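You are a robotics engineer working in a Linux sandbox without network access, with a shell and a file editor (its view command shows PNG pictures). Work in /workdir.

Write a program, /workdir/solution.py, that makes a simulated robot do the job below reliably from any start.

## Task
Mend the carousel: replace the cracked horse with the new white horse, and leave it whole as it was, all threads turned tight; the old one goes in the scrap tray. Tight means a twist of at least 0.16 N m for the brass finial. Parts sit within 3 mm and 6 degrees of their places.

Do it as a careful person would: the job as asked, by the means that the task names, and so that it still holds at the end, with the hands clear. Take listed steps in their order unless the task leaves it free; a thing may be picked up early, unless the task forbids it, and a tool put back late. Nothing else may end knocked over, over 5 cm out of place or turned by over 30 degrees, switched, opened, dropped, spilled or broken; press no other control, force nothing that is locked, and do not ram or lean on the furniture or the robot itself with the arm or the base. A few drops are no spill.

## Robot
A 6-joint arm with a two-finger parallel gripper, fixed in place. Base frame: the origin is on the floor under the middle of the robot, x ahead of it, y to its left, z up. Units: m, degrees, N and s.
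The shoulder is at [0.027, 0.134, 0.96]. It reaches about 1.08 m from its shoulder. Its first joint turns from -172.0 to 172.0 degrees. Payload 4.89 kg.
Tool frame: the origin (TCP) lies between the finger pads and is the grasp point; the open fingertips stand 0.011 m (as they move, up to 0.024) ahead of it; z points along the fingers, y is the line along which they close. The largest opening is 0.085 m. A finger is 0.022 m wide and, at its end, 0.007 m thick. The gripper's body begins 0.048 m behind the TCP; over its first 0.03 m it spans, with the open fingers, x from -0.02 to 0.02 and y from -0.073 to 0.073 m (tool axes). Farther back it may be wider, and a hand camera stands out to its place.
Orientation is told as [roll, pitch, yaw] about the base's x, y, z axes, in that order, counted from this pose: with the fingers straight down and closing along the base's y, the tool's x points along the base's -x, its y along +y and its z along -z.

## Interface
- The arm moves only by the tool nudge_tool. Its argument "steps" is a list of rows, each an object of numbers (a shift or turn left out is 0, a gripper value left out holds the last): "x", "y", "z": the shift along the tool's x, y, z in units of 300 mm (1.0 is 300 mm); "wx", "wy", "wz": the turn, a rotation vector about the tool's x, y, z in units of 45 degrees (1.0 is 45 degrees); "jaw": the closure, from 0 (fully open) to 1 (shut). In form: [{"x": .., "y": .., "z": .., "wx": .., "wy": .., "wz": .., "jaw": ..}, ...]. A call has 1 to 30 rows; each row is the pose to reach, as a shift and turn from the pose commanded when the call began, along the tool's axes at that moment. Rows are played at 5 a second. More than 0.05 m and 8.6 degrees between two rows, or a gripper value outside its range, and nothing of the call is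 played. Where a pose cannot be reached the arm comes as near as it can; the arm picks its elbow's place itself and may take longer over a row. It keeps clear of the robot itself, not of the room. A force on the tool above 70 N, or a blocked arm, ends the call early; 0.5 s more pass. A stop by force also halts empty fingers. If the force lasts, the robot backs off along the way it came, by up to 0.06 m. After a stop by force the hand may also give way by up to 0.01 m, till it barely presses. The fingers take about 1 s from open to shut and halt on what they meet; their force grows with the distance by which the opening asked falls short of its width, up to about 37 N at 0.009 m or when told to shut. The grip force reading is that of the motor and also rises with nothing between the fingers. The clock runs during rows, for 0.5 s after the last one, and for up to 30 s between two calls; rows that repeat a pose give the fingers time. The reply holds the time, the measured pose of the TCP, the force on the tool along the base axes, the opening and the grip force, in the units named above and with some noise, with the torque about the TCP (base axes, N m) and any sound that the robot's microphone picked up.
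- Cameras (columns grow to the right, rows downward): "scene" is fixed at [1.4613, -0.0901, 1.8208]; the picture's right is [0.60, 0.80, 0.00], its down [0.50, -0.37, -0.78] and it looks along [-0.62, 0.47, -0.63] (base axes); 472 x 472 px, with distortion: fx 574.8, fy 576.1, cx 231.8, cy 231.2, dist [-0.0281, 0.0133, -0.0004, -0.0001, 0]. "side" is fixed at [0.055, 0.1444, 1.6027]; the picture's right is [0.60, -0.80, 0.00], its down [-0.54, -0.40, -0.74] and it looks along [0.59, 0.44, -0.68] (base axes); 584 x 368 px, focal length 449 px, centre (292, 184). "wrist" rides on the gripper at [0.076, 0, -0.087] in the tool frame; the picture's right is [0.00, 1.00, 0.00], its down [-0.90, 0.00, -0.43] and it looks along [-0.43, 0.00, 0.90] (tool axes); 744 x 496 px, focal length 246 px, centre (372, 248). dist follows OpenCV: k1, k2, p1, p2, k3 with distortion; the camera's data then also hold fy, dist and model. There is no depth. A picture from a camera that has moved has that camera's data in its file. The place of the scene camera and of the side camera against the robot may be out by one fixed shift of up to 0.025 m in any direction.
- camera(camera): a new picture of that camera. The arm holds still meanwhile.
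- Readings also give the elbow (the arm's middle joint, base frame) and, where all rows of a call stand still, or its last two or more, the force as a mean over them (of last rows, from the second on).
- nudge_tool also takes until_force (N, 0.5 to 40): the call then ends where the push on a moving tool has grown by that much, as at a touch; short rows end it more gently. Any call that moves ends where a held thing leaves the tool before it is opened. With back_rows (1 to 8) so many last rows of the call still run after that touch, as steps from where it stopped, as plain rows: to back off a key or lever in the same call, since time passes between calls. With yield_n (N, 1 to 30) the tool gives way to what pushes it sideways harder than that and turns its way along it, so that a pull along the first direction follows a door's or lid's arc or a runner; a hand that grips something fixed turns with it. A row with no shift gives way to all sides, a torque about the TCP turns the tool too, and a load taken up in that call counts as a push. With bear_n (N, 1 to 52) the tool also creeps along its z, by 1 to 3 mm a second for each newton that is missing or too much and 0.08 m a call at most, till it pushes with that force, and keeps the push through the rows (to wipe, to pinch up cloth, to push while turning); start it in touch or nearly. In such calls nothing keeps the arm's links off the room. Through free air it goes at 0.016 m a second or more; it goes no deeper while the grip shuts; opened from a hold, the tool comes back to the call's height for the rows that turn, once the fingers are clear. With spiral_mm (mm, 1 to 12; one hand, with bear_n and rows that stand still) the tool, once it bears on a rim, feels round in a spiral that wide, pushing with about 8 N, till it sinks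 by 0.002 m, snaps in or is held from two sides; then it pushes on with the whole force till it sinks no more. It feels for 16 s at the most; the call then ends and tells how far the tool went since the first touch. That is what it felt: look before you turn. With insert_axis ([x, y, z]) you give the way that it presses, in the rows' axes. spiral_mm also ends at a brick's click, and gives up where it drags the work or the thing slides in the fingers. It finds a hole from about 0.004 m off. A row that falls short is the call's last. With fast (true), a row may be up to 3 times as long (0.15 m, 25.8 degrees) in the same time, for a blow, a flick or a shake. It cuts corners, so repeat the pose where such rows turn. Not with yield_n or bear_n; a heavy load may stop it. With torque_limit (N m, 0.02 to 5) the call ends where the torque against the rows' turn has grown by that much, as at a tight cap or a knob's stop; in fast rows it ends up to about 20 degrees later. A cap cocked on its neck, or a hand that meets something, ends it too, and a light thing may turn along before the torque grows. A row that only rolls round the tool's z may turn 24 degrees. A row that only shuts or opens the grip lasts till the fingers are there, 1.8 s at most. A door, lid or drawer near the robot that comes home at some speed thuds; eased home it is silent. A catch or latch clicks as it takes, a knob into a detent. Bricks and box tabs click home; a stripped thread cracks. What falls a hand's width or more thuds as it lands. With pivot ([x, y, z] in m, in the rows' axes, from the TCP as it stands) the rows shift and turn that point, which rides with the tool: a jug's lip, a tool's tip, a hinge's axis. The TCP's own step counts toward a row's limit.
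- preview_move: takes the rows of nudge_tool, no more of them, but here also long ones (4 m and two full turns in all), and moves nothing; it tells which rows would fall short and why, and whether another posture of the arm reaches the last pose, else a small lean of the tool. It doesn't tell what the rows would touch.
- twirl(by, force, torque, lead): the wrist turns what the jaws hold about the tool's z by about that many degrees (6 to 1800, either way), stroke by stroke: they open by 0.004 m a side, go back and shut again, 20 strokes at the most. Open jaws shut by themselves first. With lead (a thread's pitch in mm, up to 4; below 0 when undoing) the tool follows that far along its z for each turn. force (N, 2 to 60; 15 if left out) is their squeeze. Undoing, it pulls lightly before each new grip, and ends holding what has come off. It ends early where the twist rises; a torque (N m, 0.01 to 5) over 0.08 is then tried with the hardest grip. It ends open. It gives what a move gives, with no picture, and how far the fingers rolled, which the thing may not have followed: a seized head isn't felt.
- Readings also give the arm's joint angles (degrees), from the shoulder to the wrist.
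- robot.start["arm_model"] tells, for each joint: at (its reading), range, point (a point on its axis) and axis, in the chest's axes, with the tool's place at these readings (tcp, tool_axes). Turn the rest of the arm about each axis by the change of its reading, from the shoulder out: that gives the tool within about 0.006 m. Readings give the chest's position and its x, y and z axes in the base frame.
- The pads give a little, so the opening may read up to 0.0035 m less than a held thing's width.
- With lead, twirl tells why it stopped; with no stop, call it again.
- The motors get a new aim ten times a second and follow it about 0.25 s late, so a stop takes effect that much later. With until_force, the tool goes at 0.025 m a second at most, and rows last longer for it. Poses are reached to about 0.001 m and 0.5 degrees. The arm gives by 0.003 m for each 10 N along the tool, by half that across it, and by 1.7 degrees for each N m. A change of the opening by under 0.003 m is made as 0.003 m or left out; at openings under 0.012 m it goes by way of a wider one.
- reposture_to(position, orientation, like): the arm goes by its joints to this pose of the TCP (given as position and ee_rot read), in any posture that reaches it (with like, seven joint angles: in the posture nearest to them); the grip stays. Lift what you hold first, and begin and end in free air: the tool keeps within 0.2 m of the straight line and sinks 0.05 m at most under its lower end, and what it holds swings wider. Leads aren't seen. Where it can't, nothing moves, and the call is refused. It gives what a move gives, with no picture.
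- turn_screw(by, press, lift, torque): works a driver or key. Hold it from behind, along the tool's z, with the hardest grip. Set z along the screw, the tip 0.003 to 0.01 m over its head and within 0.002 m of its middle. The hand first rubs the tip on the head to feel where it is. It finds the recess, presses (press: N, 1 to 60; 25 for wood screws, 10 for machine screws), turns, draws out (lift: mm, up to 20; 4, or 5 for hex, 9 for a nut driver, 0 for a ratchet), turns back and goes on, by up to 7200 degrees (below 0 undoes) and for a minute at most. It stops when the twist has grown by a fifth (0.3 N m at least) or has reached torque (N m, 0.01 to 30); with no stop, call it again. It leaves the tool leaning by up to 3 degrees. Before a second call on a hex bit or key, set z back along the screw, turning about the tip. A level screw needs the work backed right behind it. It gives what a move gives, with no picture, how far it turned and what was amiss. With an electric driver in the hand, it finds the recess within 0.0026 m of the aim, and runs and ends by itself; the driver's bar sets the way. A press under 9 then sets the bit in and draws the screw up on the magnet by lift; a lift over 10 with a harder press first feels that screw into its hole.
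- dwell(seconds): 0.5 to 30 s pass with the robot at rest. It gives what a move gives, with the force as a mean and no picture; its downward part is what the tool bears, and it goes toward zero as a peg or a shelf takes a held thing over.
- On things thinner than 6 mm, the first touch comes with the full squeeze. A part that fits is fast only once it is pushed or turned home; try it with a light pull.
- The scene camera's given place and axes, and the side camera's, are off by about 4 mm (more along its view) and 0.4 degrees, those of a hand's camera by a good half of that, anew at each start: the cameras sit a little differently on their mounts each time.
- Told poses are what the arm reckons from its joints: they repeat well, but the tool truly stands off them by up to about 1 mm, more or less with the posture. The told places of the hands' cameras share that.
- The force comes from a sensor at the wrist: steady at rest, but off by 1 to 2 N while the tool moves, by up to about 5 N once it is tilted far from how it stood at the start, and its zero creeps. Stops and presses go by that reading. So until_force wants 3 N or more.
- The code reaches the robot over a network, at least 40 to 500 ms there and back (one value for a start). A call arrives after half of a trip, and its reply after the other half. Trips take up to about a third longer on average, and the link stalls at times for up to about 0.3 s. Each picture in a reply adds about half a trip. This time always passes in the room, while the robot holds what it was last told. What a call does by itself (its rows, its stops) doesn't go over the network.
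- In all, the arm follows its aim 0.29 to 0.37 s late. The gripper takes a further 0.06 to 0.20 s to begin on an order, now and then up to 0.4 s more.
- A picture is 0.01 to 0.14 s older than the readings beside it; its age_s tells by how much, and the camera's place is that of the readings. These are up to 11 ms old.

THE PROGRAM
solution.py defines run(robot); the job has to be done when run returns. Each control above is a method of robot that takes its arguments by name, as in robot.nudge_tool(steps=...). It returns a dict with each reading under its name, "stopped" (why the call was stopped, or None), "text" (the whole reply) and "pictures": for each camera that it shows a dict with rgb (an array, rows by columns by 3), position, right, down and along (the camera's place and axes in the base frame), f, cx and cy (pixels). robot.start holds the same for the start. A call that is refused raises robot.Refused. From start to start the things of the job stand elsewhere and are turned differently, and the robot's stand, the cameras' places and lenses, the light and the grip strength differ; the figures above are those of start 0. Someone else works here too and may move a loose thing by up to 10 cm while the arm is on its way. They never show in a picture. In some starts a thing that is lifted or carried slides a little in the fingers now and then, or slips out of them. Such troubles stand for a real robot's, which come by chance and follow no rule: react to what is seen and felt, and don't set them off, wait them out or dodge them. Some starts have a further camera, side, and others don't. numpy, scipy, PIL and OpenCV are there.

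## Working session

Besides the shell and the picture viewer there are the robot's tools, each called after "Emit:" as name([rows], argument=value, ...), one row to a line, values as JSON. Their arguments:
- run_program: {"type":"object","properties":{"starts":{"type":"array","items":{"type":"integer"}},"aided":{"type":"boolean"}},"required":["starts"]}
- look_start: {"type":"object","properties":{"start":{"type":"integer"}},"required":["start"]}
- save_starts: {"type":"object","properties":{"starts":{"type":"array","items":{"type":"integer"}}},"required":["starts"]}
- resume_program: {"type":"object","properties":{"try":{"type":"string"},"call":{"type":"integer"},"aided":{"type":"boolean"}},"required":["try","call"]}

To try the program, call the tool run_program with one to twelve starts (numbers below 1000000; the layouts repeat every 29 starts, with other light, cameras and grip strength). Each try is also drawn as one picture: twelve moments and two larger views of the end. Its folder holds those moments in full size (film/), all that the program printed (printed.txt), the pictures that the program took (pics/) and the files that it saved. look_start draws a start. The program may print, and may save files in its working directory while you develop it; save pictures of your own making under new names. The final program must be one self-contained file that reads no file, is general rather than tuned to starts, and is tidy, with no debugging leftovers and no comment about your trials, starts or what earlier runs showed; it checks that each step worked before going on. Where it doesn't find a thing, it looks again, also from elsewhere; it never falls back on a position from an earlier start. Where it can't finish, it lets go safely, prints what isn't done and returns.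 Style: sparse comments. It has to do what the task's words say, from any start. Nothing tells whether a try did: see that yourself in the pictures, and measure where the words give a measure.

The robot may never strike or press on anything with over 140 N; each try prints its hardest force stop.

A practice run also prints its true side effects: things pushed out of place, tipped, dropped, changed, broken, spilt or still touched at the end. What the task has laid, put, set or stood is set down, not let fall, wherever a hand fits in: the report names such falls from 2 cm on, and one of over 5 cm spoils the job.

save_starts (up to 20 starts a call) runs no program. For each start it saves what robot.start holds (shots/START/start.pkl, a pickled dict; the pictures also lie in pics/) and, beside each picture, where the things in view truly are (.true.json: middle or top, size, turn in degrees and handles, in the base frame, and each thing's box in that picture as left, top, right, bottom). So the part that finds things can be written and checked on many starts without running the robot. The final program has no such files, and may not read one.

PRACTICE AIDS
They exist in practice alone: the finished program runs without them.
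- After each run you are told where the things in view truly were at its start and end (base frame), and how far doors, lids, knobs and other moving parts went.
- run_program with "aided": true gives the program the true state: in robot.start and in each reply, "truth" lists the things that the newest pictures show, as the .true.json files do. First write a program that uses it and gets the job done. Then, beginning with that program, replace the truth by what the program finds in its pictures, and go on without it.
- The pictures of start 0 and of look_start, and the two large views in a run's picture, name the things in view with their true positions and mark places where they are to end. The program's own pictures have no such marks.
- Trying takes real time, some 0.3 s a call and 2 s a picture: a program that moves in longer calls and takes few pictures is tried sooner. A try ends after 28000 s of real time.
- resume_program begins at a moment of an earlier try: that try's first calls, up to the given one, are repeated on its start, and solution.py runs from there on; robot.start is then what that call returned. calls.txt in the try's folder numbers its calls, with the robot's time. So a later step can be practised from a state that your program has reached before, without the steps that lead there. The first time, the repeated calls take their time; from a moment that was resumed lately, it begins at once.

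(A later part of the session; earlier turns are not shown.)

```bash
cd /workdir; cat src/p6_steps.py
```

```text
# ---------------------------------------------------------------- the job

STROKE, TIGHT, ATTEMPTS = 236.0, 0.22, 5
STROKE_RISE = PITCH * STROKE / 360


class Job(Bench):
    def __init__(self, robot):
        super().__init__(robot)
        self.rise, self.threaded = 0.0, True
        self.pulled = self.scrapped = False
        self.sweep = self.canopy_yaw = None

    def survey(self):
        """Finds everything, and calibrates the hand camera on the canopy."""
        arm, canopy = self.arm, self.canopy
        chart = Chart((0, 0), 1.0, 0.006)
        maps = [np.abs(stripe_map(chart, View(picture), TABLE + CANOPY_SEAT)).astype(np.float32)
                for picture in arm.robot.start['pictures'].values()]
        for cell in chart.peaks(sum(cv2.dilate(m, np.ones((9, 9))) + 0.3 * m for m in maps), 0.2, 0.0):
            self.centre = at_height(chart.xy[cell], TABLE)
            with suppress(Trouble):
                first = self.search(canopy)
                break
        else:
            raise Trouble('the carousel is not found')
        gains = CREAM / np.median(first.colours(canopy.pose(CREAM_STRIPES))[0], 0)
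        first.rgb *= gains
        arm.balance *= gains
        facing, start = Room([first], canopy.pose.p).facing, canopy.pose
        views = [self.sight(canopy, lambda: hand(canopy.pose.p + 0.1 * EZ - 0.08 * heading(facing), facing, 25), 0.045)]
        high = min(facing + STROKE / 2, joints(finial_grip(canopy.pose.p, facing))[1] + ROLL_LIMIT - 8)
        self.sweep = high - STROKE, high
        for yaw in np.linspace(high, high - STROKE, 3):
            views.append(self.sight(canopy, lambda: self.over_finial(yaw)))
        if gap(start.p, canopy.pose.p) > 0.008:
            raise Trouble('the carousel has been moved')
        guess = upright(at_height(canopy.pose.p, TABLE + CANOPY_SEAT), canopy.pose.yaw)
        canopy.pose = fit(canopy_model, [first] + views, guess, (0.005, 0.005, 0.001, 0, 3), (6, 4, 3, 2, 2, 2),
                          np.r_[[0.003] * 3, np.radians([0.4] * 3)])
        self.centre = at_height(canopy.pose.p, TABLE)
        self.room = Room(views[1:], self.centre)
        for part in (self.tray, self.block):
            if not any(part.spot(view, self.centre) for view in [first] + views):
                self.search(part)
        for point, radius in ((self.centre, 0.13), (self.tray.pose.p, 0.15), (self.block.pose.p, 0.1)):
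            self.room.explain(point, radius)

    # ---- the finial

    def over_finial(self, yaw):
        return finial_grip(self.canopy.pose((0, 0, HUB_TOP + 0.03)), yaw)

    def grip_on_rod(self, yaw):
        """Grips the finial if it is seen on the rod, and tells whether it was."""
        view = self.sight(self.canopy, lambda: self.over_finial(yaw), 0.045)
        self.centre = at_height(self.canopy.pose.p, TABLE)
        self.tray.spot(view)
        self.block.spot(view)
        pose = upright(self.canopy.pose((0, 0, HUB_TOP + self.rise)))
        if not self.threaded and gold(view.colours(pose(FINIAL_MARKS[GOLD][:, :3]))[0]).mean() < 0.55:
            self.finial.fallen = True
            return False
        self.finial.pose, self.finial.fallen = pose, False
        self.grip(self.finial, finial_grip(pose.p, yaw))
        return True

    def regrip(self, yaw, opening):
        """Opens, goes round to that yaw on the carousel's axis, and closes to the opening."""
        arm = self.arm
        arm.jaws(FINIAL_WIDTH + 0.009)
        arm.roll(to_state(arm.aim)[5] - yaw)
        self.finial.pose = upright(self.canopy.pose((0, 0, HUB_TOP + self.rise)))
        arm.settle(finial_grip(self.finial.pose.p, yaw))
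        arm.jaws(opening)
        self.grasp = arm.tool.inv() @ self.finial.pose
        self.grasp.p[1] = 0
        self.check_grip()

    def pull_test(self, force):
        """Tells whether the thread holds the finial; if not, it is lifted off the rod."""
        arm = self.arm
        low = arm.tool.p[2]
        arm.touch(raised(arm.aim, 0.008), force)
        self.check_grip()
        self.threaded = arm.tool.p[2] < low + 0.0015
        if not self.threaded:
            arm.go(Pose(at_height(arm.aim.p, low + 0.012), arm.aim.R), pace=0.004)
        return self.threaded

    def canopy_room(self):
        """The spot that is kept free for the canopy while that is still to come off."""
        due = self.canopy.pose.p[2] > TABLE + 0.05 and not self.pulled
        return [disc(self.parking(self.canopy)[0], CANOPY_RADIUS, 0)] if due else []

    def retrieve_finial(self):
        if self.finial.fallen:
            self.stand(self.finial, self.canopy_room())

    def unscrew(self):
        for _ in range(16):
            if self.threaded:
                self.arm.roll(-STROKE, -STROKE_RISE)
                self.rise = min(self.rise + STROKE_RISE, THREAD)
            if self.rise == THREAD and not self.pull_test(3.0):
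                return
            self.regrip(self.sweep[0], 0.0)
        raise Trouble('the finial does not come off')

    def remove_finial(self):
        finial = self.finial
        point, yaw = self.parking(finial, self.canopy_room())
        if not self.held:
            if not self.grip_on_rod(self.sweep[0]):
                return
            self.unscrew()
        self.look()
        self.lay(upright(point, finial.pose.yaw + yaw - to_state(self.arm.tool)[5]))
        finial.fallen = not finial.spot(self.look())

    def take_finial(self):
        finial = self.finial
        yaw = self.stand(finial)
        self.sight(finial, lambda: finial_grip(at_height(finial.pose.p, TABLE + 0.03), yaw), 0.045)
        self.grip(finial, finial_grip(finial.pose.p, yaw))
        self.arm.go(raised(self.arm.aim, 0.012), pace=0.006)

    def over_rod(self):
        """Takes the held finial over the tip of the rod, with the wrist wound up for a stroke."""
        canopy = self.canopy
        for _ in range(4):
            self.centre = at_height(canopy.pose.p, TABLE)
            self.carry(finial_grip(self.centre + (ROD_TOP + 0.012) * EZ, self.sweep[1]))
            if not canopy.spot(self.look()):
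                self.search(canopy)
            elif gap(self.centre, canopy.pose.p) < 0.008:
                return
        raise Trouble('the canopy does not stay put')

    def start_thread(self):
        """The fingers keep hold of the finial until its thread has caught."""
        arm = self.arm
        for nudge in NUDGES:
            self.over_rod()
            tip = at_height(self.canopy.pose.p + nudge, TABLE + ROD_TOP)
            above = self.tool_for(upright(tip + 0.003 * EZ, self.finial.pose.yaw))
            arm.settle(above)
            arm.touch(raised(above, -0.012))
            self.check_grip()
            arm.roll(STROKE, step=12.0, bear_n=4.0)
            if self.pull_test(7.0):
                self.rise = THREAD - STROKE_RISE
                return
        raise Trouble('the thread does not catch')

    def screw_on(self):
        arm, finial = self.arm, self.finial
        if self.held:
            ready = not finial.fallen and abs(arm.width - FINIAL_WIDTH) < 0.0028 and finial.pose.lean < 8
        else:
            ready = gap(finial.pose.p, self.canopy.pose.p) < 0.03 and self.grip_on_rod(self.room.facing)
        if not ready:
            self.take_finial()
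        if not self.threaded:
            self.start_thread()
        for _ in range(16):
            self.regrip(self.sweep[1], FINIAL_WIDTH - 0.0035)
            slow = self.rise < STROKE_RISE + 0.7 * PITCH
            stopped = arm.roll(STROKE, min(STROKE_RISE, self.rise), 9.0 if slow else 24.0, torque_limit=0.08)
            self.rise = max(self.rise - STROKE_RISE, 0.0)
            if stopped and slow:
                break
        self.rise = 0.0
        self.regrip(self.room.facing, 0.0)
        if not any('torque asked' in arm.twirl(by=180, torque=TIGHT, lead=1.0) for _ in range(3)):
            raise Trouble('the finial does not get tight')
        self.release()

    # ---- the canopy

    def take_canopy(self):
        canopy = self.canopy

        def grip():
            grips = [hub_grip(canopy.pose.p, outward(canopy.pose.p) + swing) for swing in (0, 30, -30, 60, -60)]
            obstacles = self.obstacles(canopy, 'rod')
            return max(grips, key=lambda tool: min(ease(tool, obstacles, 0.045), 0.005))

        view = self.search(canopy)
        self.tray.spot(view)
        self.block.spot(view)
        self.sight(canopy, lambda: backed(grip(), 0.035), 0.045)
        on_column = canopy.pose.p[2] > TABLE + 0.05
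        if on_column:
            self.centre, self.canopy_yaw = at_height(canopy.pose.p, TABLE), self.canopy_yaw or canopy.pose.yaw
        self.grip(canopy, grip())
        self.arm.go(raised(self.arm.aim, ROD_TOP - CANOPY_SEAT + 0.008 if on_column else 0.02), pace=0.01)

    def canopy_sits(self):
        """Looks whether the canopy is on its column."""
        canopy, seat = self.canopy, upright(self.centre + CANOPY_SEAT * EZ, self.canopy.pose.yaw)
        if canopy.fallen:
            self.travel(next(self.overviews()))
        before, canopy.pose = canopy.pose, seat
        sits = canopy.spot(self.look()) and close(upright(canopy.pose.p), upright(seat.p), 0.005, 1)
        canopy.pose, canopy.fallen = canopy.pose if sits else before, not sits
        return sits

    def remove_canopy(self):
        canopy = self.canopy
        if not canopy.fallen or not self.held and self.canopy_sits():
            point, yaw = self.parking(canopy)
            if not self.held:
                self.take_canopy()
            self.look()
            self.lay(upright(point, canopy.pose.yaw + yaw - to_state(self.arm.tool)[5]))
            canopy.fallen = not canopy.spot(self.look())
        if canopy.fallen:
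            self.stand(canopy)

    def close_canopy(self):
        arm, canopy = self.arm, self.canopy
        if canopy.fallen:
            if not self.held and self.canopy_sits():
                return
            self.stand(canopy)
        if not self.held:
            self.take_canopy()
        self.look()
        facing = canopy.pose.yaw - to_state(arm.tool)[5] + outward(self.centre)
        turn = self.canopy_yaw + (facing - self.canopy_yaw - wrap(facing - self.canopy_yaw, 60))

        def place():
            return upright(self.base.pose(CANOPY_SEAT * EZ), turn)

        self.carry(self.tool_for(raised(place(), ROD_TOP - CANOPY_SEAT + 0.01)))
        self.look()
        self.seat(place, ROD_TOP - CANOPY_SEAT - CANOPY_BORE, self.base)
        self.release()
        self.centre = at_height(self.base.pose.p, TABLE)
        if not self.canopy_sits():
            raise Trouble('the canopy does not sit on its column')

    # ---- the horses

    def place(self):
        return socket_pose(self.base.pose, self.socket)

    def find_cracked(self):
        base, facing = self.base, self.room.facing
        for swing in (0, 50, -50):
            self.travel(hand(at_height(self.centre - 0.07 * heading(facing + swing), 1.04), facing + swing, 20), 0.02)
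            view = self.look()
            if not base.spot(view, self.centre):
                view = self.search(base)
            self.centre = at_height(base.pose.p, TABLE)
            tans = [tanness(view, socket_pose(base.pose, k)) for k in range(4)]
            if max(tans) > 0.3:
                self.socket = int(np.argmax(tans))
                self.old.pose = self.place()
                return
        raise Trouble('no horse looks cracked')

    def in_socket(self, horse):
        """Looks at the socket from close by, and tells whether that horse stands in it."""
        view = self.sight(self.base, lambda: backed(pole_grip(self.place(), 0, 35), 0.035), 0.02)
        self.centre = at_height(self.base.pose.p, TABLE)
        found = horse.match(view, self.place(), 1.5)
        tan = tanness(view, self.place()) * (1 if horse is self.old else -1)
        if found and tan > 0.2 and horse_likeness(view, found) > 0.5 and close(found, self.place(), 0.003, 8):
            horse.pose = found
            return True
        return False

    def gate(self, towards):
        """A pose beside the socket by which a horse gets in or out without passing over the others."""
        steps = ((0.07, -0.01), (-0.07, -0.01), (0.045, -0.035), (-0.045, -0.035), (0, -0.05))
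        return min((self.place() @ upright((x, y, CARRY - TABLE - DECK)) for x, y in steps),
                   key=lambda pose: gap(pose.p, towards))

    def beds(self):
        old = self.old
        yaw = old.pose.course if old.pose.lean > 45 else to_state(self.arm.tool)[5]
        return rests(old, self.tray.pose(TRAY_FLOOR * EZ), old.lying(), yaw)

    def take_old(self):
        """Takes the cracked horse from its socket, or from wherever it has fallen."""
        arm, old = self.arm, self.old
        if gap(old.pose.p, self.place().p) < 0.03 and self.in_socket(old):
            self.grip(old, pole_grip(old.pose, 0, 35))
            self.pulled = True
            arm.go(raised(arm.aim, CARRY - old.pose.p[2]), pace=0.006)
            self.look()
            arm.go(self.tool_for(self.gate(self.tray.pose.p)), pace=0.03)
        elif self.pulled:
            self.scrapped = False
            self.locate(old)
            self.scrapped = self.in_tray(old.pose)
            self.pick_up(old, self.beds())
        else:
            raise Trouble('the cracked horse is not seen in its socket')

    def scrap_old(self):
        old, tray = self.old, self.tray
        if not self.held:
            self.take_old()
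        for _ in range(4):
            before, carried = tray.pose, self.arm.tool @ self.grasp
            self.carry(self.tool_for(old.resting(at_height(tray.pose.p, TABLE + TRAY_TOP + 0.013), carried.R)))
            if not tray.spot(self.look()):
                self.search(tray)
            elif gap(before.p, tray.pose.p) < 0.01:
                break
        self.lay(self.reachable(self.beds()))
        self.locate(old)
        self.scrapped = self.in_tray(old.pose)
        if not self.scrapped:
            raise Trouble('the cracked horse does not lie in the tray')

    def in_tray(self, horse):
        ends = self.tray.pose.inv()(horse([(0, 0, 0), (0, 0, POLE_TOP)]))
        return np.abs(ends[:, :2]).max() < TRAY_HALF and ends[:, 2].max() < TRAY_TOP

    def take_new(self):
        """Takes the new horse off its block. Tells whether it stood there."""
        arm, new, block = self.arm, self.new, self.block

        def aloof():
            away = outward(block.pose.p)
            return eased(hand(at_height(block.pose.p - 0.06 * heading(away), 1.02), away + 20, 15))

        view = self.sight(block, aloof, 0.02)
        stand = max((upright(BLOCK_SEAT * EZ, 90 * k) for k in range(4)),
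                    key=lambda pose: horse_likeness(view, block.pose @ pose))
        if horse_likeness(view, block.pose @ stand) < 0.5:
            return False
        obstacles = self.obstacles(new)

        def margin(choice):
            here, there = (pole_grip(pose, *choice) for pose in (block.pose @ stand, self.place()))
            return min(0.012, ease(here, obstacles, 0.02), spare(there), spare(raised(there, 0.03)))

        choice = max(((swing, tilt) for tilt in (25, 35, 10) for swing in (0, -15, 15, -30, 30, -45, 45)), key=margin)
        view = self.sight(block, lambda: backed(pole_grip(block.pose @ stand, *choice), 0.035), height=0.99)
        found = new.match(view, block.pose @ stand, 1.5)
        if not found:
            return False
        new.pose = found
        self.grip(new, pole_grip(new.pose, *choice))
        arm.go(raised(arm.aim, 0.02), pace=0.006)
        return True

    def stand_new(self):
        """Puts the new horse back on its block after a fall, or else where it can be gripped for that."""
        new, block = self.new, self.block
        if not self.held:
            new.pose = new.pose or block.pose
            self.locate(new)
        yaws = sorted(block.pose.yaw + 90 * np.arange(4), key=lambda yaw: abs(wrap(yaw + 90 - outward(block.pose.p))))
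        goals = [upright(block.pose(BLOCK_SEAT * EZ), yaw) for yaw in yaws]
        if not self.held:
            self.pick_up(new, goals)
        goal = self.reachable(goals)
        if goal.lean > 1:
            self.lay(goal)
            return
        stand = block.pose.inv() @ goal
        self.carry(self.tool_for(raised(goal, 0.03)))
        block.spot(self.look())
        self.seat(lambda: block.pose @ stand, PEG, block)
        self.release()

    def fit_new(self):
        arm, new, base = self.arm, self.new, self.base
        for _ in range(6):
            if self.held and self.fit_to_seat() or not self.held and self.take_new():
                break
            if not self.held and new.pose and gap(new.pose.p, self.place().p) < 0.03 and self.in_socket(new):
                return
            self.stand_new()
        else:
            raise Trouble('the new horse cannot be taken')
        base.spot(self.look())
        for _ in range(3):
            self.centre = at_height(base.pose.p, TABLE)
            self.carry(self.tool_for(self.gate(new.pose.p)))
            if not base.spot(self.look()):
                self.search(base)
            elif gap(self.centre, base.pose.p) < 0.008:
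                break
        arm.go(self.tool_for(raised(self.place(), CARRY - TABLE - DECK)), pace=0.02)
        base.spot(self.look())
        self.seat(self.place, PEG, base)
        self.release()
        if not self.in_socket(new):
            raise Trouble('the new horse does not sit in its socket')

    def fit_to_seat(self):
        """Tells whether the horse is held so that the hand stays outside the carousel."""
        return ease(self.tool_for(self.place()), self.obstacles('column', 'rod'), 0.02) > 0.003 \
            and self.grasp.inv().R[1, 2] > 0.1

    # ---- when a step has failed

    def recover(self):
        """Gets the hand into free air; it keeps what it holds, unless the thread holds that too."""
        arm = self.arm
        arm.feel(2.0)
        if self.held is self.finial and self.threaded:
            self.release()
        if not self.held:
            arm.jaws(max(arm.width, 0.02) + 0.004 * (arm.width < 0.04))
        with suppress(Trouble):
            arm.go(eased(raised(arm.aim, 0.02)), pace=0.01)
        if self.held:
            self.look()

    def finish(self):
        """Puts down what is still held, and takes the hand away."""
        part = self.held
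        with suppress(Trouble):
            if part:
                attitudes = part.lying() if isinstance(part, Horse) else part.standing() + part.lying()
                self.lay(self.reachable(self.parked(part, attitudes)))
        with suppress(Trouble):
            if self.centre is not None:
                self.travel(next(self.overviews()))


def run(robot):
    job = Job(robot)
    steps = [(job.survey, 'find the parts'), (job.remove_finial, 'take the finial off'),
             (job.retrieve_finial, 'stand the finial up'), (job.remove_canopy, 'take the canopy off'),
             (job.find_cracked, 'find the cracked horse'), (job.retrieve_finial, 'stand the finial up'),
             (job.scrap_old, 'lay the cracked horse in the tray'), (job.fit_new, 'fit the new horse'),
             (job.close_canopy, 'put the canopy back'), (job.screw_on, 'screw the finial tight')]
    failures = 0
    while steps and failures < ATTEMPTS:
        step, task = steps[0]
        try:
            step()
            steps, failures = steps[1:], 0
        except (Trouble, robot.Refused) as trouble:
            failures += 1
            print(f'Could not {task}: {trouble}.')
            with suppress(Trouble, robot.Refused):
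                job.recover()
            if isinstance(trouble, Lost) and step in (job.retrieve_finial, job.scrap_old) and not job.held:
                steps, failures = steps[1:], 0
    with suppress(robot.Refused):
        job.finish()
    undone = [task for step, task in steps if step not in (job.retrieve_finial, job.scrap_old)]
    undone[:0] = ['lay the cracked horse in the tray'] * (not job.scrapped)
    print('Not done: ' + '; '.join(undone) + '.' if undone else 'The carousel is mended.')
```

```bash
cd /workdir; cat src/p1_geom.py
```

```text
# ---------------------------------------------------------------- geometry

def unit(v):
    return v / np.maximum(np.linalg.norm(v, axis=-1, keepdims=True), 1e-12)


def wrap(angle, period=360.0):
    return (angle + period / 2) % period - period / 2


def turned(axis, degrees):
    return Rotation.from_rotvec(np.radians(degrees) * np.asarray(axis, float)).as_matrix()


def heading(degrees):
    a = np.radians(degrees)
    return np.stack([np.cos(a), np.sin(a), np.zeros_like(a)], -1)


def bearing(v):
    return float(np.degrees(np.arctan2(v[1], v[0])))


def gap(a, b):
    """Distance as seen from above."""
    return float(np.hypot(a[0] - b[0], a[1] - b[1]))


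def at_height(p, z):
    return np.array([p[0], p[1], z], float)


class Pose:
    def __init__(self, p, R=None):
        self.p = np.array(p, float)
        self.R = np.eye(3) if R is None else R

    def __call__(self, points):
        return self.p + np.asarray(points) @ self.R.T

    def __matmul__(self, other):
        return Pose(self(other.p), self.R @ other.R)

    def inv(self):
        return Pose(-self.R.T @ self.p, self.R.T)

    @property
    def yaw(self):
        return bearing(self.R[:, 0])

    @property
    def lean(self):
        return float(np.degrees(np.arccos(np.clip(self.R[2, 2], -1, 1))))

    @property
    def course(self):
        """The bearing towards which it leans."""
        return bearing(self.R[:, 2])


def upright(p, yaw=0.0):
    return Pose(p, turned(EZ, yaw))


def leaning(lean, roll=0.0):
    """An attitude: rolled about its own z, then tipped over towards x."""
    return turned(EY, lean) @ turned(EZ, roll)


def raised(pose, by):
    return Pose(pose.p + by * EZ, pose.R)


def between(start, end):
    """The shift (m) and turn (degrees) from one pose to the other, in the first one's axes."""
    local = start.inv() @ end
    return np.r_[local.p, Rotation.from_matrix(local.R).as_rotvec(degrees=True)]


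def moved(pose, move):
    return pose @ Pose(move[:3], turned(move[3:], 1))


def close(a, b, distance, angle):
    miss = between(a, b)
    return np.linalg.norm(miss[:3]) < distance and np.linalg.norm(miss[3:]) < angle


# ---------------------------------------------------------------- pictures

class View:
    """A picture with its camera. The hand camera's mount is a shared 6-vector of corrections."""

    def __init__(self, picture, opening=None, mount=None, balance=1.0):
        self.rgb = cv2.GaussianBlur(np.float32(picture['rgb'] * balance), (0, 0), 0.6)
        self.told_eye = np.array(picture['position'], float)
        self.told_axes = np.array([picture[k] for k in ('right', 'down', 'along')], float)
        self.f = np.array([picture['f'], picture.get('fy') or picture['f']], float)
        self.centre = np.array([picture['cx'], picture['cy']], float) - 0.5
        self.dist = picture.get('dist')
        self.mount = np.zeros(6) if mount is None else mount
        self.clear = np.ones(self.rgb.shape[:2], np.uint8)
        if opening is not None:
            self.hide_gripper(opening)

    @property
    def eye(self):
        return self.told_eye + self.mount[:3] @ self.told_axes

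    @property
    def axes(self):
        return Rotation.from_rotvec(self.mount[3:]).as_matrix() @ self.told_axes

    def hide_gripper(self, opening):
        tool = Pose(-CAMERA_AXES @ CAMERA_AT, CAMERA_AXES)
        tip, half = fingertips(opening), opening / 2
        height, width = self.clear.shape
        for side in (-1, 1):
            corners = tool([(-0.011, side * half, -0.02), (-0.011, side * half, tip),
                            (0.011, side * half, tip), (0.011, side * (half + 0.009), tip),
                            (0.011, side * (half + 0.03), -0.02)])
            corners = corners - self.mount[:3]
            uv = self.centre + self.f * corners[:, :2] / corners[:, 2:]
            outline = np.vstack([uv, [uv[-1, 0] + side * 0.3 * width, height], [uv[0, 0], height]])
            outline[2:5, 1] -= 3
            cv2.fillPoly(self.clear, [np.round(outline).astype(np.int32)], 0)
        self.clear[int(0.81 * height):] = 0

    def hide(self, points):
        if ((points - self.eye) @ self.axes[2]).min() > 0.005:
            pixels = np.int32(np.clip(self.project(points), -9999, 9999))
            cv2.fillConvexPoly(self.clear, cv2.convexHull(pixels), 0)

    def project(self, points):
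        local = (np.asarray(points) - self.eye) @ self.axes.T
        xy = local[..., :2] / np.maximum(local[..., 2:], 1e-4)
        if self.dist is not None:
            rr = np.minimum((xy ** 2).sum(-1, keepdims=True), 1.0)
            xy = xy * (1 + rr * (self.dist[0] + rr * self.dist[1]))
        return self.centre + self.f * xy

    def sample(self, uv):
        """Colours at these pixels, and whether each is in plain sight."""
        shape = uv.shape[:-1]
        flat = np.clip(uv.reshape(-1, 2), -9, 9999).astype(np.float32)
        count = len(flat)
        grid = np.resize(flat, (count // 1024 + 1, 1024, 2))
        rgb = cv2.remap(self.rgb, grid, None, cv2.INTER_LINEAR, borderMode=cv2.BORDER_REPLICATE)
        seen = cv2.remap(self.clear, grid, None, cv2.INTER_NEAREST)
        return (rgb.reshape(-1, rgb.shape[2])[:count].reshape(*shape, -1),
                seen.reshape(-1)[:count].reshape(shape) > 0)

    def colours(self, points):
        return self.sample(self.project(points))


CAMERA_AT = np.array([0.0757, 0.0, -0.0863])
CAMERA_AXES = unit(np.array([[0, 1, 0], [-0.9028, 0, -0.4301], [-0.4301, 0, 0.9028]]))


def fingertips(opening):
    """How far the fingertips stand ahead of the TCP."""
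    return float(np.sqrt(0.057 ** 2 - (opening / 2 - 0.0053) ** 2) - 0.0325)


# ---------------------------------------------------------------- edge models
# A model maps the eye (in the part's frame) to rows of: point, tangent, outward direction and
# the colour channel that falls on the way out (zero: any change of colour).

RED, WARM, BLUE = (1, -1, 0), (1, 0, -1), (-1, 0, 1)
PALE, DARK, ANY = (0.33, 0.33, 0.33), (-0.33, -0.33, -0.33), (0, 0, 0)


def edges(points, tangent, outward, channel):
    points = np.atleast_2d(points)
    return np.hstack([np.broadcast_to(np.asarray(a, float), points.shape)
                      for a in (points, tangent, outward, channel)])


def line(a, b, outward, channel, count):
    a, b = np.asarray(a, float), np.asarray(b, float)
    steps = (np.arange(count)[:, None] + 0.5) / count
    return edges(a + steps * (b - a), unit(b - a), outward, channel)


def arc(radius, z, channel, angles, outward=None):
    out = heading(angles)
    return edges(radius * out + z * EZ, heading(angles + 90), out if outward is None else outward, channel)


def half_round(eye, far, count, spread=80):
    return bearing(eye) + 180 * far + np.linspace(-spread, spread, count)


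def post(eye, foot, radius, low, high, channel, count):
    """The two flanks of an upright cylinder."""
    foot = np.asarray(foot, float)
    towards = unit(at_height(eye - foot, 0))
    inset = min(radius / max(gap(eye, foot), 1e-6), 1.0)
    rows = []
    for side in (-1, 1):
        out = side * np.cross(EZ, towards) * np.sqrt(1 - inset ** 2) + towards * inset
        rows.append(line(foot + radius * out + low * EZ, foot + radius * out + high * EZ, out, channel, count))
    return np.vstack(rows)


def box(eye, centre, half, low, high, channel, count, yaw=0.0):
    """The outline of a square prism seen from above."""
    rows = []
    normals = heading(yaw + 90.0 * np.arange(4))
    facing = normals @ (eye - centre) > half
    for k, out in enumerate(normals):
        side = np.cross(EZ, out)
        middle = centre + half * out + (low if facing[k] else high) * EZ
        rows.append(line(middle - 0.85 * half * side, middle + 0.85 * half * side,
                         -EZ + out if facing[k] else out, channel, count))
        if facing[k] != facing[(k + 1) % 4]:
            corner = centre + half * (out + side)
            rows.append(line(corner + low * EZ, corner + high * EZ, out + side, channel, 2))
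    return np.vstack(rows)


def find_edges(view, rows, pose, reach):
    """Searches across each model edge; gives the points, the pixels found, normals and flags."""
    points = pose(rows[:, :3])
    uv = view.project(points)
    along = unit(view.project(points + 1e-4 * rows[:, 3:6] @ pose.R.T) - uv)
    normal = along[:, ::-1] * (1, -1)
    outward = view.project(points + 1e-4 * rows[:, 6:9] @ pose.R.T) - uv
    normal *= np.where((normal * outward).sum(1) < 0, -1.0, 1.0)[:, None]
    offsets = np.arange(-reach - 1, reach + 1.01, 0.5)
    grid = uv[:, None, None] + offsets[:, None, None] * normal[:, None, None] \
        + np.array([-1.0, 0.0, 1.0])[:, None] * along[:, None, None]
    rgb, seen = view.sample(grid)
    profile = rgb.mean(2)
    fall = profile[:, :-2] - profile[:, 2:]
    channel = rows[:, 9:]
    fall = np.where(channel.any(1)[:, None], np.einsum('nkc,nc->nk', fall, channel),
                    np.linalg.norm(fall, axis=2) * 0.6)
    inner, offsets = fall[:, 1:-1], offsets[2:-2]
    peak = (inner >= fall[:, :-2]) & (inner > fall[:, 2:]) & (inner > 3.5)
    best = np.argmax(peak * np.sqrt(np.abs(inner)) * np.exp(-0.7 * (offsets / reach) ** 2), 1)
    n = np.arange(len(rows))
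    before, top, after = fall[n, best], fall[n, best + 1], fall[n, best + 2]
    shift = offsets[best] + 0.25 * (before - after) / np.minimum(before - 2 * top + after, -1e-6)
    visible = seen[:, seen.shape[1] // 2, 1]
    return points, uv + np.where(peak[n, best], shift, 0)[:, None] * normal, normal, \
        peak[n, best] & visible, visible


def fit(model, views, guess, slack, reaches=(6, 4, 3, 2, 2), mount_slack=None):
    """Fits a part's pose to the pictures. slack: prior spread in x, y, z (m), lean and yaw (deg).

    With mount_slack the camera mount is refined too. The pose gets .support, the share of
    the model's visible edges that were found.
    """
    sigma = np.r_[slack[:3], np.radians([slack[3], slack[3], slack[4]]),
                  np.zeros(6) if mount_slack is None else mount_slack]
    pose, mount = Pose(guess.p, guess.R), views[0].mount
    for reach in reaches:
        found = [(view, rows := model(pose.inv()(view.eye)), *find_edges(view, rows, pose, reach)[1:])
                 for view in views]
        for scale in (reach / 2, reach / 4, reach / 4):
            drift = np.r_[pose.p - guess.p, Rotation.from_matrix(pose.R @ guess.R.T).as_rotvec(), mount]
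            H, g, support = np.eye(12), -drift / np.maximum(sigma, 1e-9) * (sigma > 0), []
            for view, rows, target, normal, ok, visible in found:
                points = pose(rows[ok, :3])
                local = (points - view.eye) @ view.axes.T
                miss = ((target[ok] - view.project(points)) * normal[ok]).sum(1)
                pull = normal[ok] * view.f / local[:, 2:]
                pull = np.c_[pull, -(pull * local[:, :2]).sum(1) / local[:, 2]]
                world = pull @ view.axes
                J = np.c_[world, np.cross(points - pose.p, world), -pull, np.cross(local, pull)] * sigma
                weight = 1 / (1 + (miss / scale) ** 2) ** 2
                H += (J.T * weight) @ J
                g += (J.T * weight) @ miss
                support.append((np.abs(miss) < 0.9).sum() / max(visible.sum(), 0.3 * len(rows)))
            step = np.linalg.solve(H, g) * sigma
            pose = Pose(pose.p + step[:3], Rotation.from_rotvec(step[3:6]).as_matrix() @ pose.R)
            mount += step[6:]
    pose.support = float(np.median(support))
    return pose
```

```bash
cd /workdir; cat src/p2_parts.py
```

```text
# ---------------------------------------------------------------- the parts (own frames, z up)

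TABLE = 0.800
CANOPY_SEAT, CANOPY_RADIUS, CANOPY_BORE, HEM = 0.134, 0.075, 0.010, 0.0732
HUB_TOP, HUB_WIDTH = 0.055, 0.0293
ROD_TOP, PITCH, THREAD, FINIAL_LEAD_IN = 0.198, 0.001, 0.0061, 0.0031
FINIAL_WIDTH, FINIAL_GRIP, FINIAL_HEIGHT = 0.025, 0.011, 0.030
RING, DECK, PEG, POLE_TOP, POLE_WIDTH = 0.050, 0.041, 0.011, 0.101, 0.004
BLOCK_HALF, BLOCK_TOP, BLOCK_SEAT = 0.0374, 0.016, 0.005
TRAY_HALF, TRAY_TOP, TRAY_FLOOR = 0.085, 0.035, 0.004


def roof_height(radius):
    return np.interp(radius, MM * np.array([22, 30, 40, 55, 70]), MM * np.array([33.8, 28.6, 23.9, 18.0, 13.7]))


def canopy_model(eye):
    if eye[2] < 0.01:
        return underside_model(eye)
    r = np.linspace(0.022, 0.068, 8)[:, None]
    z = roof_height(r)
    slope = np.gradient(z[:, 0], r[:, 0])[:, None]
    rows = [arc(0.0147, 0.0388, BLUE, half_round(eye, False, 12)),
            arc(0.0147, 0.0534, BLUE, half_round(eye, True, 12))]
    for k in range(12):
        out, cream = heading(30.0 * k), heading(30.0 * k + (90 if k % 2 else -90))
        rows.append(edges(r * out + z * EZ - 0.45 * MM * cream, out + slope * EZ, cream, RED))
        hem = 30.0 * k + np.array([6, 12, 18, 24])
        rows.append(arc(0.0727, 0.0128, (0, -0.3, 1), hem) if k % 2 else arc(0.0732, 0.0128, RED, hem))
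    return np.vstack(rows)


def underside_model(eye):
    angles = np.arange(5, 360, 10)
    faces_eye = heading(angles) @ eye > CANOPY_RADIUS
    rows = [arc(0.0748, 0.0, ANY, angles[~faces_eye]), arc(0.0752, 0.0125, ANY, angles[faces_eye]),
            arc(0.003, CANOPY_BORE, DARK, angles[::4])]
    for k in range(12):
        out, cream = heading(30.0 * k), heading(30.0 * k + (-90 if k % 2 else 90))
        rows.append(line(HEM * out + 0.001 * EZ, HEM * out + 0.009 * EZ, cream, RED, 2))
    return np.vstack(rows)


CREAM = np.array([182.0, 171.0, 146.0])
CREAM_STRIPES = 0.05 * heading(45.0 + 60 * np.arange(6)) + roof_height(0.05) * EZ


def base_model(eye):
    rows = [arc(0.0753, 0.0389, PALE, np.arange(0, 360, 7.5)),
            arc(0.0188, 0.1442, BLUE, half_round(eye, True, 12, 90)),
            post(eye, (0, 0, 0), 0.0025, 0.146, 0.196, WARM, 8)]
    for foot in RING * heading(90.0 * np.arange(4)):
        rows.append(box(eye, foot, 0.0074, 0.0406, 0.0511, WARM, 4))
        rows.append(post(eye, foot, 0.0016, 0.110, 0.140, WARM, 4))
    rows = np.vstack(rows)
    sight = rows[:, :2] - eye[:2]
    share = -(sight @ eye[:2]) / (sight ** 2).sum(1)
    nearest = eye + share[:, None] * (rows[:, :3] - eye)
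    behind_column = (share < 0.98) & (np.hypot(*nearest[:, :2].T) < 0.013) & (nearest[:, 2] < 0.146)
    return rows[~behind_column]


def block_model(eye):
    return box(eye, np.zeros(3), BLOCK_HALF, 0.0, BLOCK_TOP, WARM, 12)


def tray_model(eye):
    return box(eye, np.zeros(3), TRAY_HALF, 0.004, TRAY_TOP, WARM, 12)


def outline(eye, limbs, channel):
    """The silhouette of tapered limbs, each given by two balls (x, y, z, radius)."""
    a, b = limbs[:, 0], limbs[:, 1]
    steps = np.linspace(0, 1, 9)[:, None, None]
    balls = (a + steps * (b - a)).reshape(-1, 4)
    middles = (a + steps[1::2] * (b - a)).reshape(-1, 4)
    flank = unit(np.cross(middles[:, :3] - eye, np.tile((b - a)[:, :3], (4, 1))))
    ends = np.unique(limbs.reshape(-1, 4), axis=0)
    u = unit(np.cross(ends[:, :3] - eye, EX + 0.01))
    v = unit(np.cross(ends[:, :3] - eye, u))
    out = np.vstack([flank, -flank] + [u * np.cos(t) + v * np.sin(t) for t in np.arange(8) * np.pi / 4])
    centres = np.vstack([middles, middles] + [ends] * 8)
    points = centres[:, :3] + centres[:, 3:] * out
    rays, sight = unit(points - eye), balls[:, :3] - eye
    passes = np.sqrt(np.maximum((sight ** 2).sum(1) - (rays @ sight.T) ** 2, 0))
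    outer = (passes > balls[:, 3] - 0.12 * MM).all(1)
    return edges(points[outer], np.cross(rays[outer], out[outer]), out[outer], channel)


def limbs_of(strands):
    return MM * np.array([pair for strand in strands for pair in zip(strand, strand[1:])])


HORSE_LIMBS = limbs_of([
    [(-13, 0, 50.9, 8.2), (0.1, 0, 50.5, 7.8), (11, 0, 51.6, 8.4)],
    [(13.5, 0, 54.8, 5.7), (19.4, 0, 67.9, 4.6)],
    [(20.3, 0, 69.9, 4.6), (28.8, 0, 63.2, 2.6)],
    [(-18.7, 0, 55, 2.2), (-26.1, 0, 52.2, 3), (-27.7, 0, 39.5, 1.3)],
    [(7.9, 0, 59.6, 2), (16.5, 0, 73, 2)],
] + [[(x, side * y, z, r) for x, y, z, r in strand] for side in (1, -1) for strand in (
    [(-14.3, 4.6, 45.8, 3.5), (-14.9, 4.5, 35.7, 2.4), (-20, 4.5, 29.9, 1.7)],
    [(12, 4.5, 46.7, 3.1), (24.3, 4.6, 43.3, 2.2), (22.8, 4.3, 35.1, 1.6)],
    [(18.3, 1.5, 73.3, 0.1), (18.5, 2.6, 77, 0.8)],
)])
HORSE_COAT = MM * np.array([(x, 0, z) for x, z in (
    (-17, 51), (-14, 53), (-14, 48), (-11, 51), (7, 49), (10, 50), (13, 49), (18, 63), (20, 67), (25, 66))])
HORSE_FLESH = np.vstack([balls[:, :3] + 0.5 * balls[:, 3:] * way for way in (EX, EY, EZ, -EX, -EY, -EZ)
                         for balls in np.linspace(HORSE_LIMBS[:4, 0], HORSE_LIMBS[:4, 1], 3)])
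HORSE_SADDLE = MM * np.array([(-3, 0, 54), (-1, 0, 53), (-4, 0, 56)])
HORSE_TAIL = MM * np.array([(-24, 0, 53), (-26, 0, 50)])


def horse_model(eye):
    return np.vstack([outline(eye, HORSE_LIMBS, ANY),
                      post(eye, (0, 0, 0), 0.0016, 0.016, 0.034, WARM, 4),
                      post(eye, (0, 0, 0), 0.0016, 0.066, 0.100, WARM, 6),
                      arc(0.0062, 0.0121, WARM, half_round(eye, False, 10, 120))])


def finial_model(eye):
    radius, tip = FINIAL_WIDTH / 2, FINIAL_HEIGHT * EZ
    side = unit(np.cross(EZ, eye))
    spike = np.vstack([line(0.022 * EZ + 0.0062 * out, tip + 0.0005 * out, out + 0.6 * EZ, WARM, 4)
                       for out in (side, -side)] + [edges(tip, side, EZ, WARM)] * 3)
    sight = spike[:, :3] - eye
    behind = spike[:, :3] + sight * ((FINIAL_GRIP - spike[:, 2]) / sight[:, 2])[:, None]
    rows = [post(eye, (0, 0, 0), radius, 0.0, FINIAL_GRIP, WARM, 3), spike[np.hypot(*behind[:, :2].T) > radius]]
    for z, up in ((0.0, -1), (FINIAL_GRIP, 1)):
        angles = half_round(eye, (eye[2] - z) * up > 0, 14)
        rows.append(arc(radius, z, WARM, angles, heading(angles) + up * EZ))
    return np.vstack(rows)


def rings(*circles):
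    return MM * np.vstack([r * heading(np.arange(count) * 360 / count) + z * EZ for r, z, count in circles])


def tagged(points, value):
    return np.c_[points, np.full(len(points), value)]


# Balls (x, y, z, radius) that outline a part.
CANOPY_BALLS = tagged(rings((72, 3, 24), (72, 10.5, 24), (50, 15, 16), (27, 13, 8), (30, 25, 8), (0, 13, 1),
                            (11.7, 52, 8)), 0.003)
FINIAL_BALLS = tagged(rings((10.5, 2, 12), (10.5, 9, 12), (4, 21, 4), (0, 28, 1)), 0.002)
HORSE_BALLS = np.vstack([np.unique(HORSE_LIMBS.reshape(-1, 4), axis=0), (0, 0, 0.005, 0.005), (0, 0, 0.012, 0.006),
                         tagged(MM * np.outer((24, 36, 68, 78, 88, 99), EZ), 0.002)])


def socket_pose(base, index):
    """Where a horse stands when it is in that socket: it faces anticlockwise."""
    return base @ upright(RING * heading(90.0 * index) + DECK * EZ, 90.0 * index + 90)


# ---------------------------------------------------------------- rough search on level maps

def contrast(rgb, a, b):
    return (rgb[..., a] - rgb[..., b]) / (rgb[..., a] + rgb[..., b] + 12)


def ramp(value, low, high):
    return np.clip((value - low) / (high - low), 0, 1)


class Chart:
    """A square patch of the room, seen from above."""

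    def __init__(self, centre, span, cell):
        self.centre, self.cell = centre, cell
        steps = np.arange(-span, span + cell / 2, cell)
        self.xy = np.stack(np.meshgrid(centre[0] + steps, centre[1] + steps), -1)

    def look(self, view, z):
        points = np.dstack([self.xy, np.full(self.xy.shape[:2], z)])
        rgb, seen = view.colours(points)
        return rgb, seen & ((points - view.eye) @ view.axes[2] > 0.02)

    def distance(self, point):
        return np.linalg.norm(self.xy - np.asarray(point)[:2], axis=-1)

    def offsets(self, radius):
        n = int(radius / self.cell) + 1
        return np.meshgrid(*[np.arange(-n, n + 1) * self.cell] * 2)

    def mean(self, values, kernel):
        kernel = np.asarray(kernel, np.float32)
        return cv2.filter2D(values.astype(np.float32), -1, kernel / np.abs(kernel).sum(),
                            borderType=cv2.BORDER_CONSTANT)

    def peaks(self, score, apart, least, count=3):
        score, found = score.copy(), []
        while len(found) < count and score.max() > least:
            found.append(np.unravel_index(np.argmax(score), score.shape))
            score[self.distance(self.xy[found[-1]]) < apart] = -np.inf
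        return found


def stripe_map(chart, view, z):
    """Response to a six-fold red and cream roof; its phase gives the roof's turn."""
    dx, dy = chart.offsets(0.07)
    wave = np.exp(6j * np.arctan2(dy, dx))
    total = 0
    for radius in (0.032, 0.047, 0.062):
        rgb, seen = chart.look(view, z + roof_height(radius))
        red = ramp(contrast(rgb, 0, 1), 0.12, 0.36) * seen
        ring = np.abs(np.hypot(dx, dy) - radius) < 0.007
        total = total + chart.mean(red, ring * wave.real) + 1j * chart.mean(red, ring * wave.imag)
    return total / 3


def bare_table(rgb, seen):
    """How much each cell looks like the blue sideboard top, in the present light."""
    blue = contrast(rgb, 2, 0)
    sample = blue[seen & (blue > 0.12)]
    tint = np.median(sample) if len(sample) > 50 else 0.3
    return np.where(seen, ramp(blue, 0.35 * tint, 0.65 * tint), 0.4)


def wood(rgb):
    return ramp(contrast(rgb, 0, 2), 0.12, 0.22) * ramp(contrast(rgb, 0, 1), 0.34, 0.28)


def brass(rgb):
    return ramp(contrast(rgb, 1, 2), 0.2, 0.35)


def gold(rgb):
    """Brass in any light, but not wood."""
    red, green, blue = np.moveaxis(rgb, -1, 0)
    return ramp(contrast(rgb, 1, 2), 0.11, 0.21) * ramp((green - blue) / np.maximum(red - blue, 1), 0.48, 0.58)


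def cream(rgb):
    return ramp(contrast(rgb, 0, 2), -0.06, 0.0) * ramp(contrast(rgb, 0, 1), 0.16, 0.1) * ramp(rgb[..., 1], 70, 100)


def coat(rgb):
    return ramp(contrast(rgb, 0, 1), 0.16, 0.12) * ramp(np.abs(contrast(rgb, 0, 2) - 0.13), 0.22, 0.16) \
        * ramp(rgb[..., 1], 55, 85)


def grey(rgb):
    tone = contrast(rgb, 2, 0)
    return ramp(tone, 0.17, 0.1) * ramp(tone, -0.25, -0.17) * ramp(rgb[..., 1], 150, 115)


def shape_guesses(chart, view, z, stuff, inner, outer, square=False):
    """Poses on the table of rings or squares made of that stuff, with bare table round them."""
    rgb, seen = chart.look(view, TABLE + z)
    inside, around = np.where(seen, stuff(rgb), 0.2), bare_table(rgb, seen)
    dx, dy = chart.offsets(1.42 * (outer + 0.016))
    yaws, scores = np.arange(-45, 45, 7.5) if square else np.zeros(1), []
    for c, s, _ in heading(yaws):
        size = np.maximum(abs(c * dx + s * dy), abs(c * dy - s * dx)) if square else np.hypot(dx, dy)
        scores.append(chart.mean(inside, (size >= inner) & (size < outer)) *
                      (0.2 + 0.8 * chart.mean(around, (size > outer) & (size < outer + 0.016))))
    scores = np.array(scores)
    return [upright(at_height(chart.xy[cell], TABLE), yaws[scores[:, cell[0], cell[1]].argmax()])
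            for cell in chart.peaks(scores.max(0), outer, 0.25)]


def canopy_guesses(chart, view):
    found = []
    for z in (TABLE + CANOPY_SEAT, TABLE):
        stripes = stripe_map(chart, view, z)
        found += [(abs(stripes[cell]), at_height(chart.xy[cell], z), np.angle(stripes[cell], deg=True) / 6 - 15)
                  for cell in chart.peaks(np.abs(stripes), 0.05, 0.12, 2)]
    return [upright(p, yaw) for _, p, yaw in sorted(found, key=lambda row: -row[0])]


def base_guesses(chart, view):
    yaws = np.arange(-45, 45, 2.0)
    sockets = RING * heading(yaws[:, None] + 90.0 * np.arange(4))[:, :, None] \
        + np.linspace(DECK, DECK + PEG, 3)[:, None] * EZ
    rings = shape_guesses(chart, view, DECK / 2, cream, 0.06, CANOPY_RADIUS + 0.004)
    return [upright(p, yaws[brass(view.colours(p + sockets)[0]).mean((1, 2)).argmax()])
            for p in [at_height(chart.centre, TABLE)] + [ring.p for ring in rings]]


def finial_guesses(chart, view):
    return shape_guesses(chart, view, FINIAL_GRIP, brass, 0, FINIAL_WIDTH / 2)


def block_guesses(chart, view):
    return shape_guesses(chart, view, BLOCK_TOP, wood, 0.015, BLOCK_HALF, square=True)


def tray_guesses(chart, view):
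    return shape_guesses(chart, view, TRAY_TOP, grey, 0.04, TRAY_HALF, square=True)


def horse_likeness(view, pose):
    """How well coat, saddle and tail show where a horse in that pose would have them."""
    body, saddle, tail = (view.colours(pose(p))[0] for p in (HORSE_COAT, HORSE_SADDLE, HORSE_TAIL))
    return coat(body).mean() * (1 + ramp(contrast(saddle, 0, 1), 0.1, 0.3).mean()
                                + ramp(contrast(tail, 0, 2), 0.15, 0.35).mean()) / 3


def tanness(view, pose):
    """The cracked horse has yellowed: this is above 0 for its coat and below 0 for a white one."""
    rgb = view.colours(pose(HORSE_FLESH))[0]
    return float((coat(rgb) * (2 * ramp(contrast(rgb, 0, 2), 0.11, 0.16) - 1)).mean())


# ---------------------------------------------------------------- search in any attitude
# Marks are points of a part, listed by the stain that the pictures must show there.
# Those tagged 1 show only from above, and those tagged -1 only from below.

def stripe_marks(phase):
    angles = phase + 60.0 * np.arange(6)
    return np.vstack([tagged(r * heading(angles) + roof_height(r) * EZ, 1) for r in (0.03, 0.048, 0.064)]
                     + [tagged(HEM * heading(angles + aside) + 0.005 * EZ, -1) for aside in (21, 30, 39)])


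GOLD, COAT, IVORY, SCARLET = range(4)
FINIAL_MARKS = {GOLD: tagged(rings((11.8, 0.7, 12), (11.8, 10.3, 12), (5.5, 20.5, 6), (0, 15, 1), (0, 25, 2),
                                   (0, 28, 3)), 0)}
HORSE_MARKS = {COAT: tagged(np.vstack([HORSE_COAT, MM * np.array([(x, y, z) for y in (4.5, -4.5) for x, z in (
                   (-14.5, 43), (-15, 36), (16, 46), (24, 42))])]), 0),
               GOLD: tagged(MM * np.outer((2, 6, 10, 13, 19, 25, 31, 70, 77, 84, 91, 98), EZ), 0)}
CANOPY_MARKS = {IVORY: np.vstack([stripe_marks(45), tagged(rings((52, 10, 12), (25, 10, 6)), -1)]),
                SCARLET: stripe_marks(15)}


def stained(view, point, grain):
    """Copies of the view that hold the stains, from widely blurred to sharp."""
    rgb, scale = view.rgb, view.f[0] / np.linalg.norm(point - view.eye)

    def narrow(values):
        return cv2.morphologyEx(np.float32(values), cv2.MORPH_TOPHAT, np.ones((int(0.03 * scale) | 1,) * 2))

    pale = coat(rgb) * ramp(narrow(rgb[..., 0]) / (rgb[..., 0] + 10), 0.08, 0.25)
    stains = np.dstack([narrow(gold(rgb)), pale, cream(rgb), ramp(contrast(rgb, 0, 1), 0.16, 0.28)])
    for blur in (0.007 * grain, 0.003 * grain, 0.0015 * grain, 0.0006):
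        blurred = copy(view)
        blurred.rgb = cv2.GaussianBlur(np.float32(stains * view.clear[..., None]), (0, 0), blur * scale)
        yield blurred


def agreement(marks, views, places, attitudes):
    """For each of the poses, how well the marks lie on their stains."""
    score = 1.0
    for stain, rows in marks.items():
        points = places[:, None] + rows[:, :3] @ attitudes.transpose(0, 2, 1)
        shown = [np.where(seen, stains[..., stain], 0.3) for stains, seen in (view.colours(points) for view in views)]
        facing = [np.outer(((view.eye - places) * attitudes[..., 2]).sum(1), rows[:, 3]) >= 0 for view in views]
        score = score * np.average(shown, (0, 2), facing) ** (1 / len(marks))
    return score


def grounded(height):
    """How likely a part is to stay that high above the floor."""
    return ramp(height, -0.008, -0.002) * (0.7 + 0.3 * ramp(height, 0.005, 0.002))


class Part:
    """A thing with its last known pose; it looks the same after each turn by period degrees."""

    def __init__(self, name, model, guesses=None, period=360.0, least=0.5):
        self.name, self.model, self.guesses = name, model, guesses
        self.period, self.least, self.pose = period, least, None

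    def match(self, view, guess, lean=0.0):
        found = fit(self.model, [view], guess, (0.005, 0.005, 0.0007, lean, 8))
        if gap(found.p, guess.p) > 0.003:
            found = fit(self.model, [view], upright(at_height(found.p, guess.p[2]), found.yaw),
                        (0.005, 0.005, 0.0007, lean, 8))
        return found if found.support >= self.least else None

    def spot(self, view, centre=None):
        """Looks for the upright part at its last place, then all round. Tells whether it was found."""
        found = None
        if self.pose:
            level = TABLE + CANOPY_SEAT * (self.pose.p[2] > TABLE + CANOPY_SEAT / 2)
            found = self.match(view, upright(at_height(self.pose.p, level), self.pose.yaw))
        if not found or found.support < 0.7:
            chart = Chart(self.pose.p, 0.24, 0.002) if centre is None else Chart(centre, 0.5, 0.003)
            matches = [found] + [self.match(view, guess) for guess in self.guesses(chart, view)]
            found = max(filter(None, matches), key=lambda pose: pose.support, default=None)
        if found and self.pose:
            turn = found.yaw - self.pose.yaw
            found.R = found.R @ turned(EZ, wrap(turn, self.period) - turn)
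        self.pose = found or self.pose
        return bool(found)


class Loose(Part):
    """A part that gets carried. Each kind has its width between the fingers, balls, marks and middle,
    the footprint that it needs when set down, and the holds by which it can be picked up after a fall.
    """
    grain, doubt, trust, askews, fallen = 1, 0.0, 0.45, (0, 25, -25), False

    def resting(self, point, R):
        """The pose in that attitude with its middle over the point, and its lowest spot at that height."""
        lowest = (self.balls[:, :3] @ R[2] - self.balls[:, 3]).min()
        return Pose(at_height(point - R @ self.middle, point[2] - lowest), R)

    def tipped(self, lean):
        """Its present attitude, tipped up or down to that lean and turned towards x."""
        return turned(EY, lean - self.pose.lean) @ turned(EZ, -self.pose.course) @ self.pose.R

    def heights(self, places, attitudes, floor):
        points = places[:, None] + self.balls[:, :3] @ attitudes.transpose(0, 2, 1)
        return (points[..., 2] - self.balls[:, 3] - floor(points)).min(1)

    def evolve(self, stages, seed, leans, floor):
        """Breeds poses round the seed until the marks lie on their stains; half of them rest on the floor."""
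        rng = np.random.default_rng(0)
        middles = seed + rng.normal(0, 0.005 * self.grain, (1200, 3))
        turns = Rotation.from_euler('ZYZ', rng.uniform((0, leans[0], 0), (360, leans[1], 360), (1200, 3)), True)
        for step in range(18):
            attitudes, fine = turns.as_matrix(), 0.86 ** step
            heights = self.heights(middles - attitudes @ self.middle, attitudes, floor)
            middles[1::2, 2] -= heights[1::2]
            heights[1::2] = 0
            places = middles - attitudes @ self.middle
            score = agreement(self.marks, stages[step // 6], places, attitudes) * grounded(heights)
            best = np.argsort(-score)[:int(150 * fine)]
            parents, noise = np.repeat(np.resize(best, 300), 2), rng.normal(0, fine, (600, 6))
            noise[:2 * len(best)] = 0
            middles = middles[parents] + 0.004 * self.grain * noise[:, :3]
            turns = Rotation.from_rotvec(0.3 * noise[:, 3:]) * turns[parents]
        return Pose(places[best[0]], attitudes[best[0]]), score.max()

    def sightings(self, views, near, room, floor):
        """Poses in any attitude that agree with pictures of the point, the best first."""
        wide, *stages = zip(*(stained(view, near, self.grain) for view in views))
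        chart, levels = room.chart, TABLE + self.grain * np.arange(0.008, 0.07, 0.012)
        votes = np.array([np.mean([(stains[..., list(self.marks)].prod(2) * seen + 0.001) ** 0.3
                                   for stains, seen in (chart.look(view, z) for view in wide)], 0) for z in levels])
        votes *= room.open() * np.exp(-2 * chart.distance(near))
        found = []
        for cell, leans in product(chart.peaks(votes.max(0), 0.02 + 0.01 * self.grain, 0.14, 5),
                                   ((0, 55), (55, 100), (80, 115), (115, 180))):
            seed = at_height(chart.xy[cell], levels[votes[:, cell[0], cell[1]].argmax()])
            guess, score = self.evolve(stages, seed, leans, floor)
            if score > 0.35:
                pose = fit(self.model, views, guess, (0.003, 0.003, 0.003, 12, 12), (4, 3, 2, 2, 2))
                pose.support *= score * grounded(self.heights(pose.p[None], pose.R[None], floor)[0])
                found.append(pose)
        return sorted(found, key=lambda pose: -pose.support)

    def in_hand(self, view, guess):
        """Where the part is in the fingers: it may have slid down. Shifts below doubt are not believed."""
        best = fit(self.model, [view], guess, (0.002, 0.002, 0.001, 2, 3))
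        for drop in (0.003, 0.006, 0.01):
            lower = fit(self.model, [view], raised(guess, -drop), (0.001, 0.001, 0.003, 4, 3))
            if lower.support > best.support + 0.04:
                best = lower
        if best.support < self.trust or close(best, guess, self.doubt, 6):
            return guess
        return best if close(best, guess, 0.002, 3) else fit(self.model, [view], best, (0.002, 0.002, 0.003, 4, 3))
```

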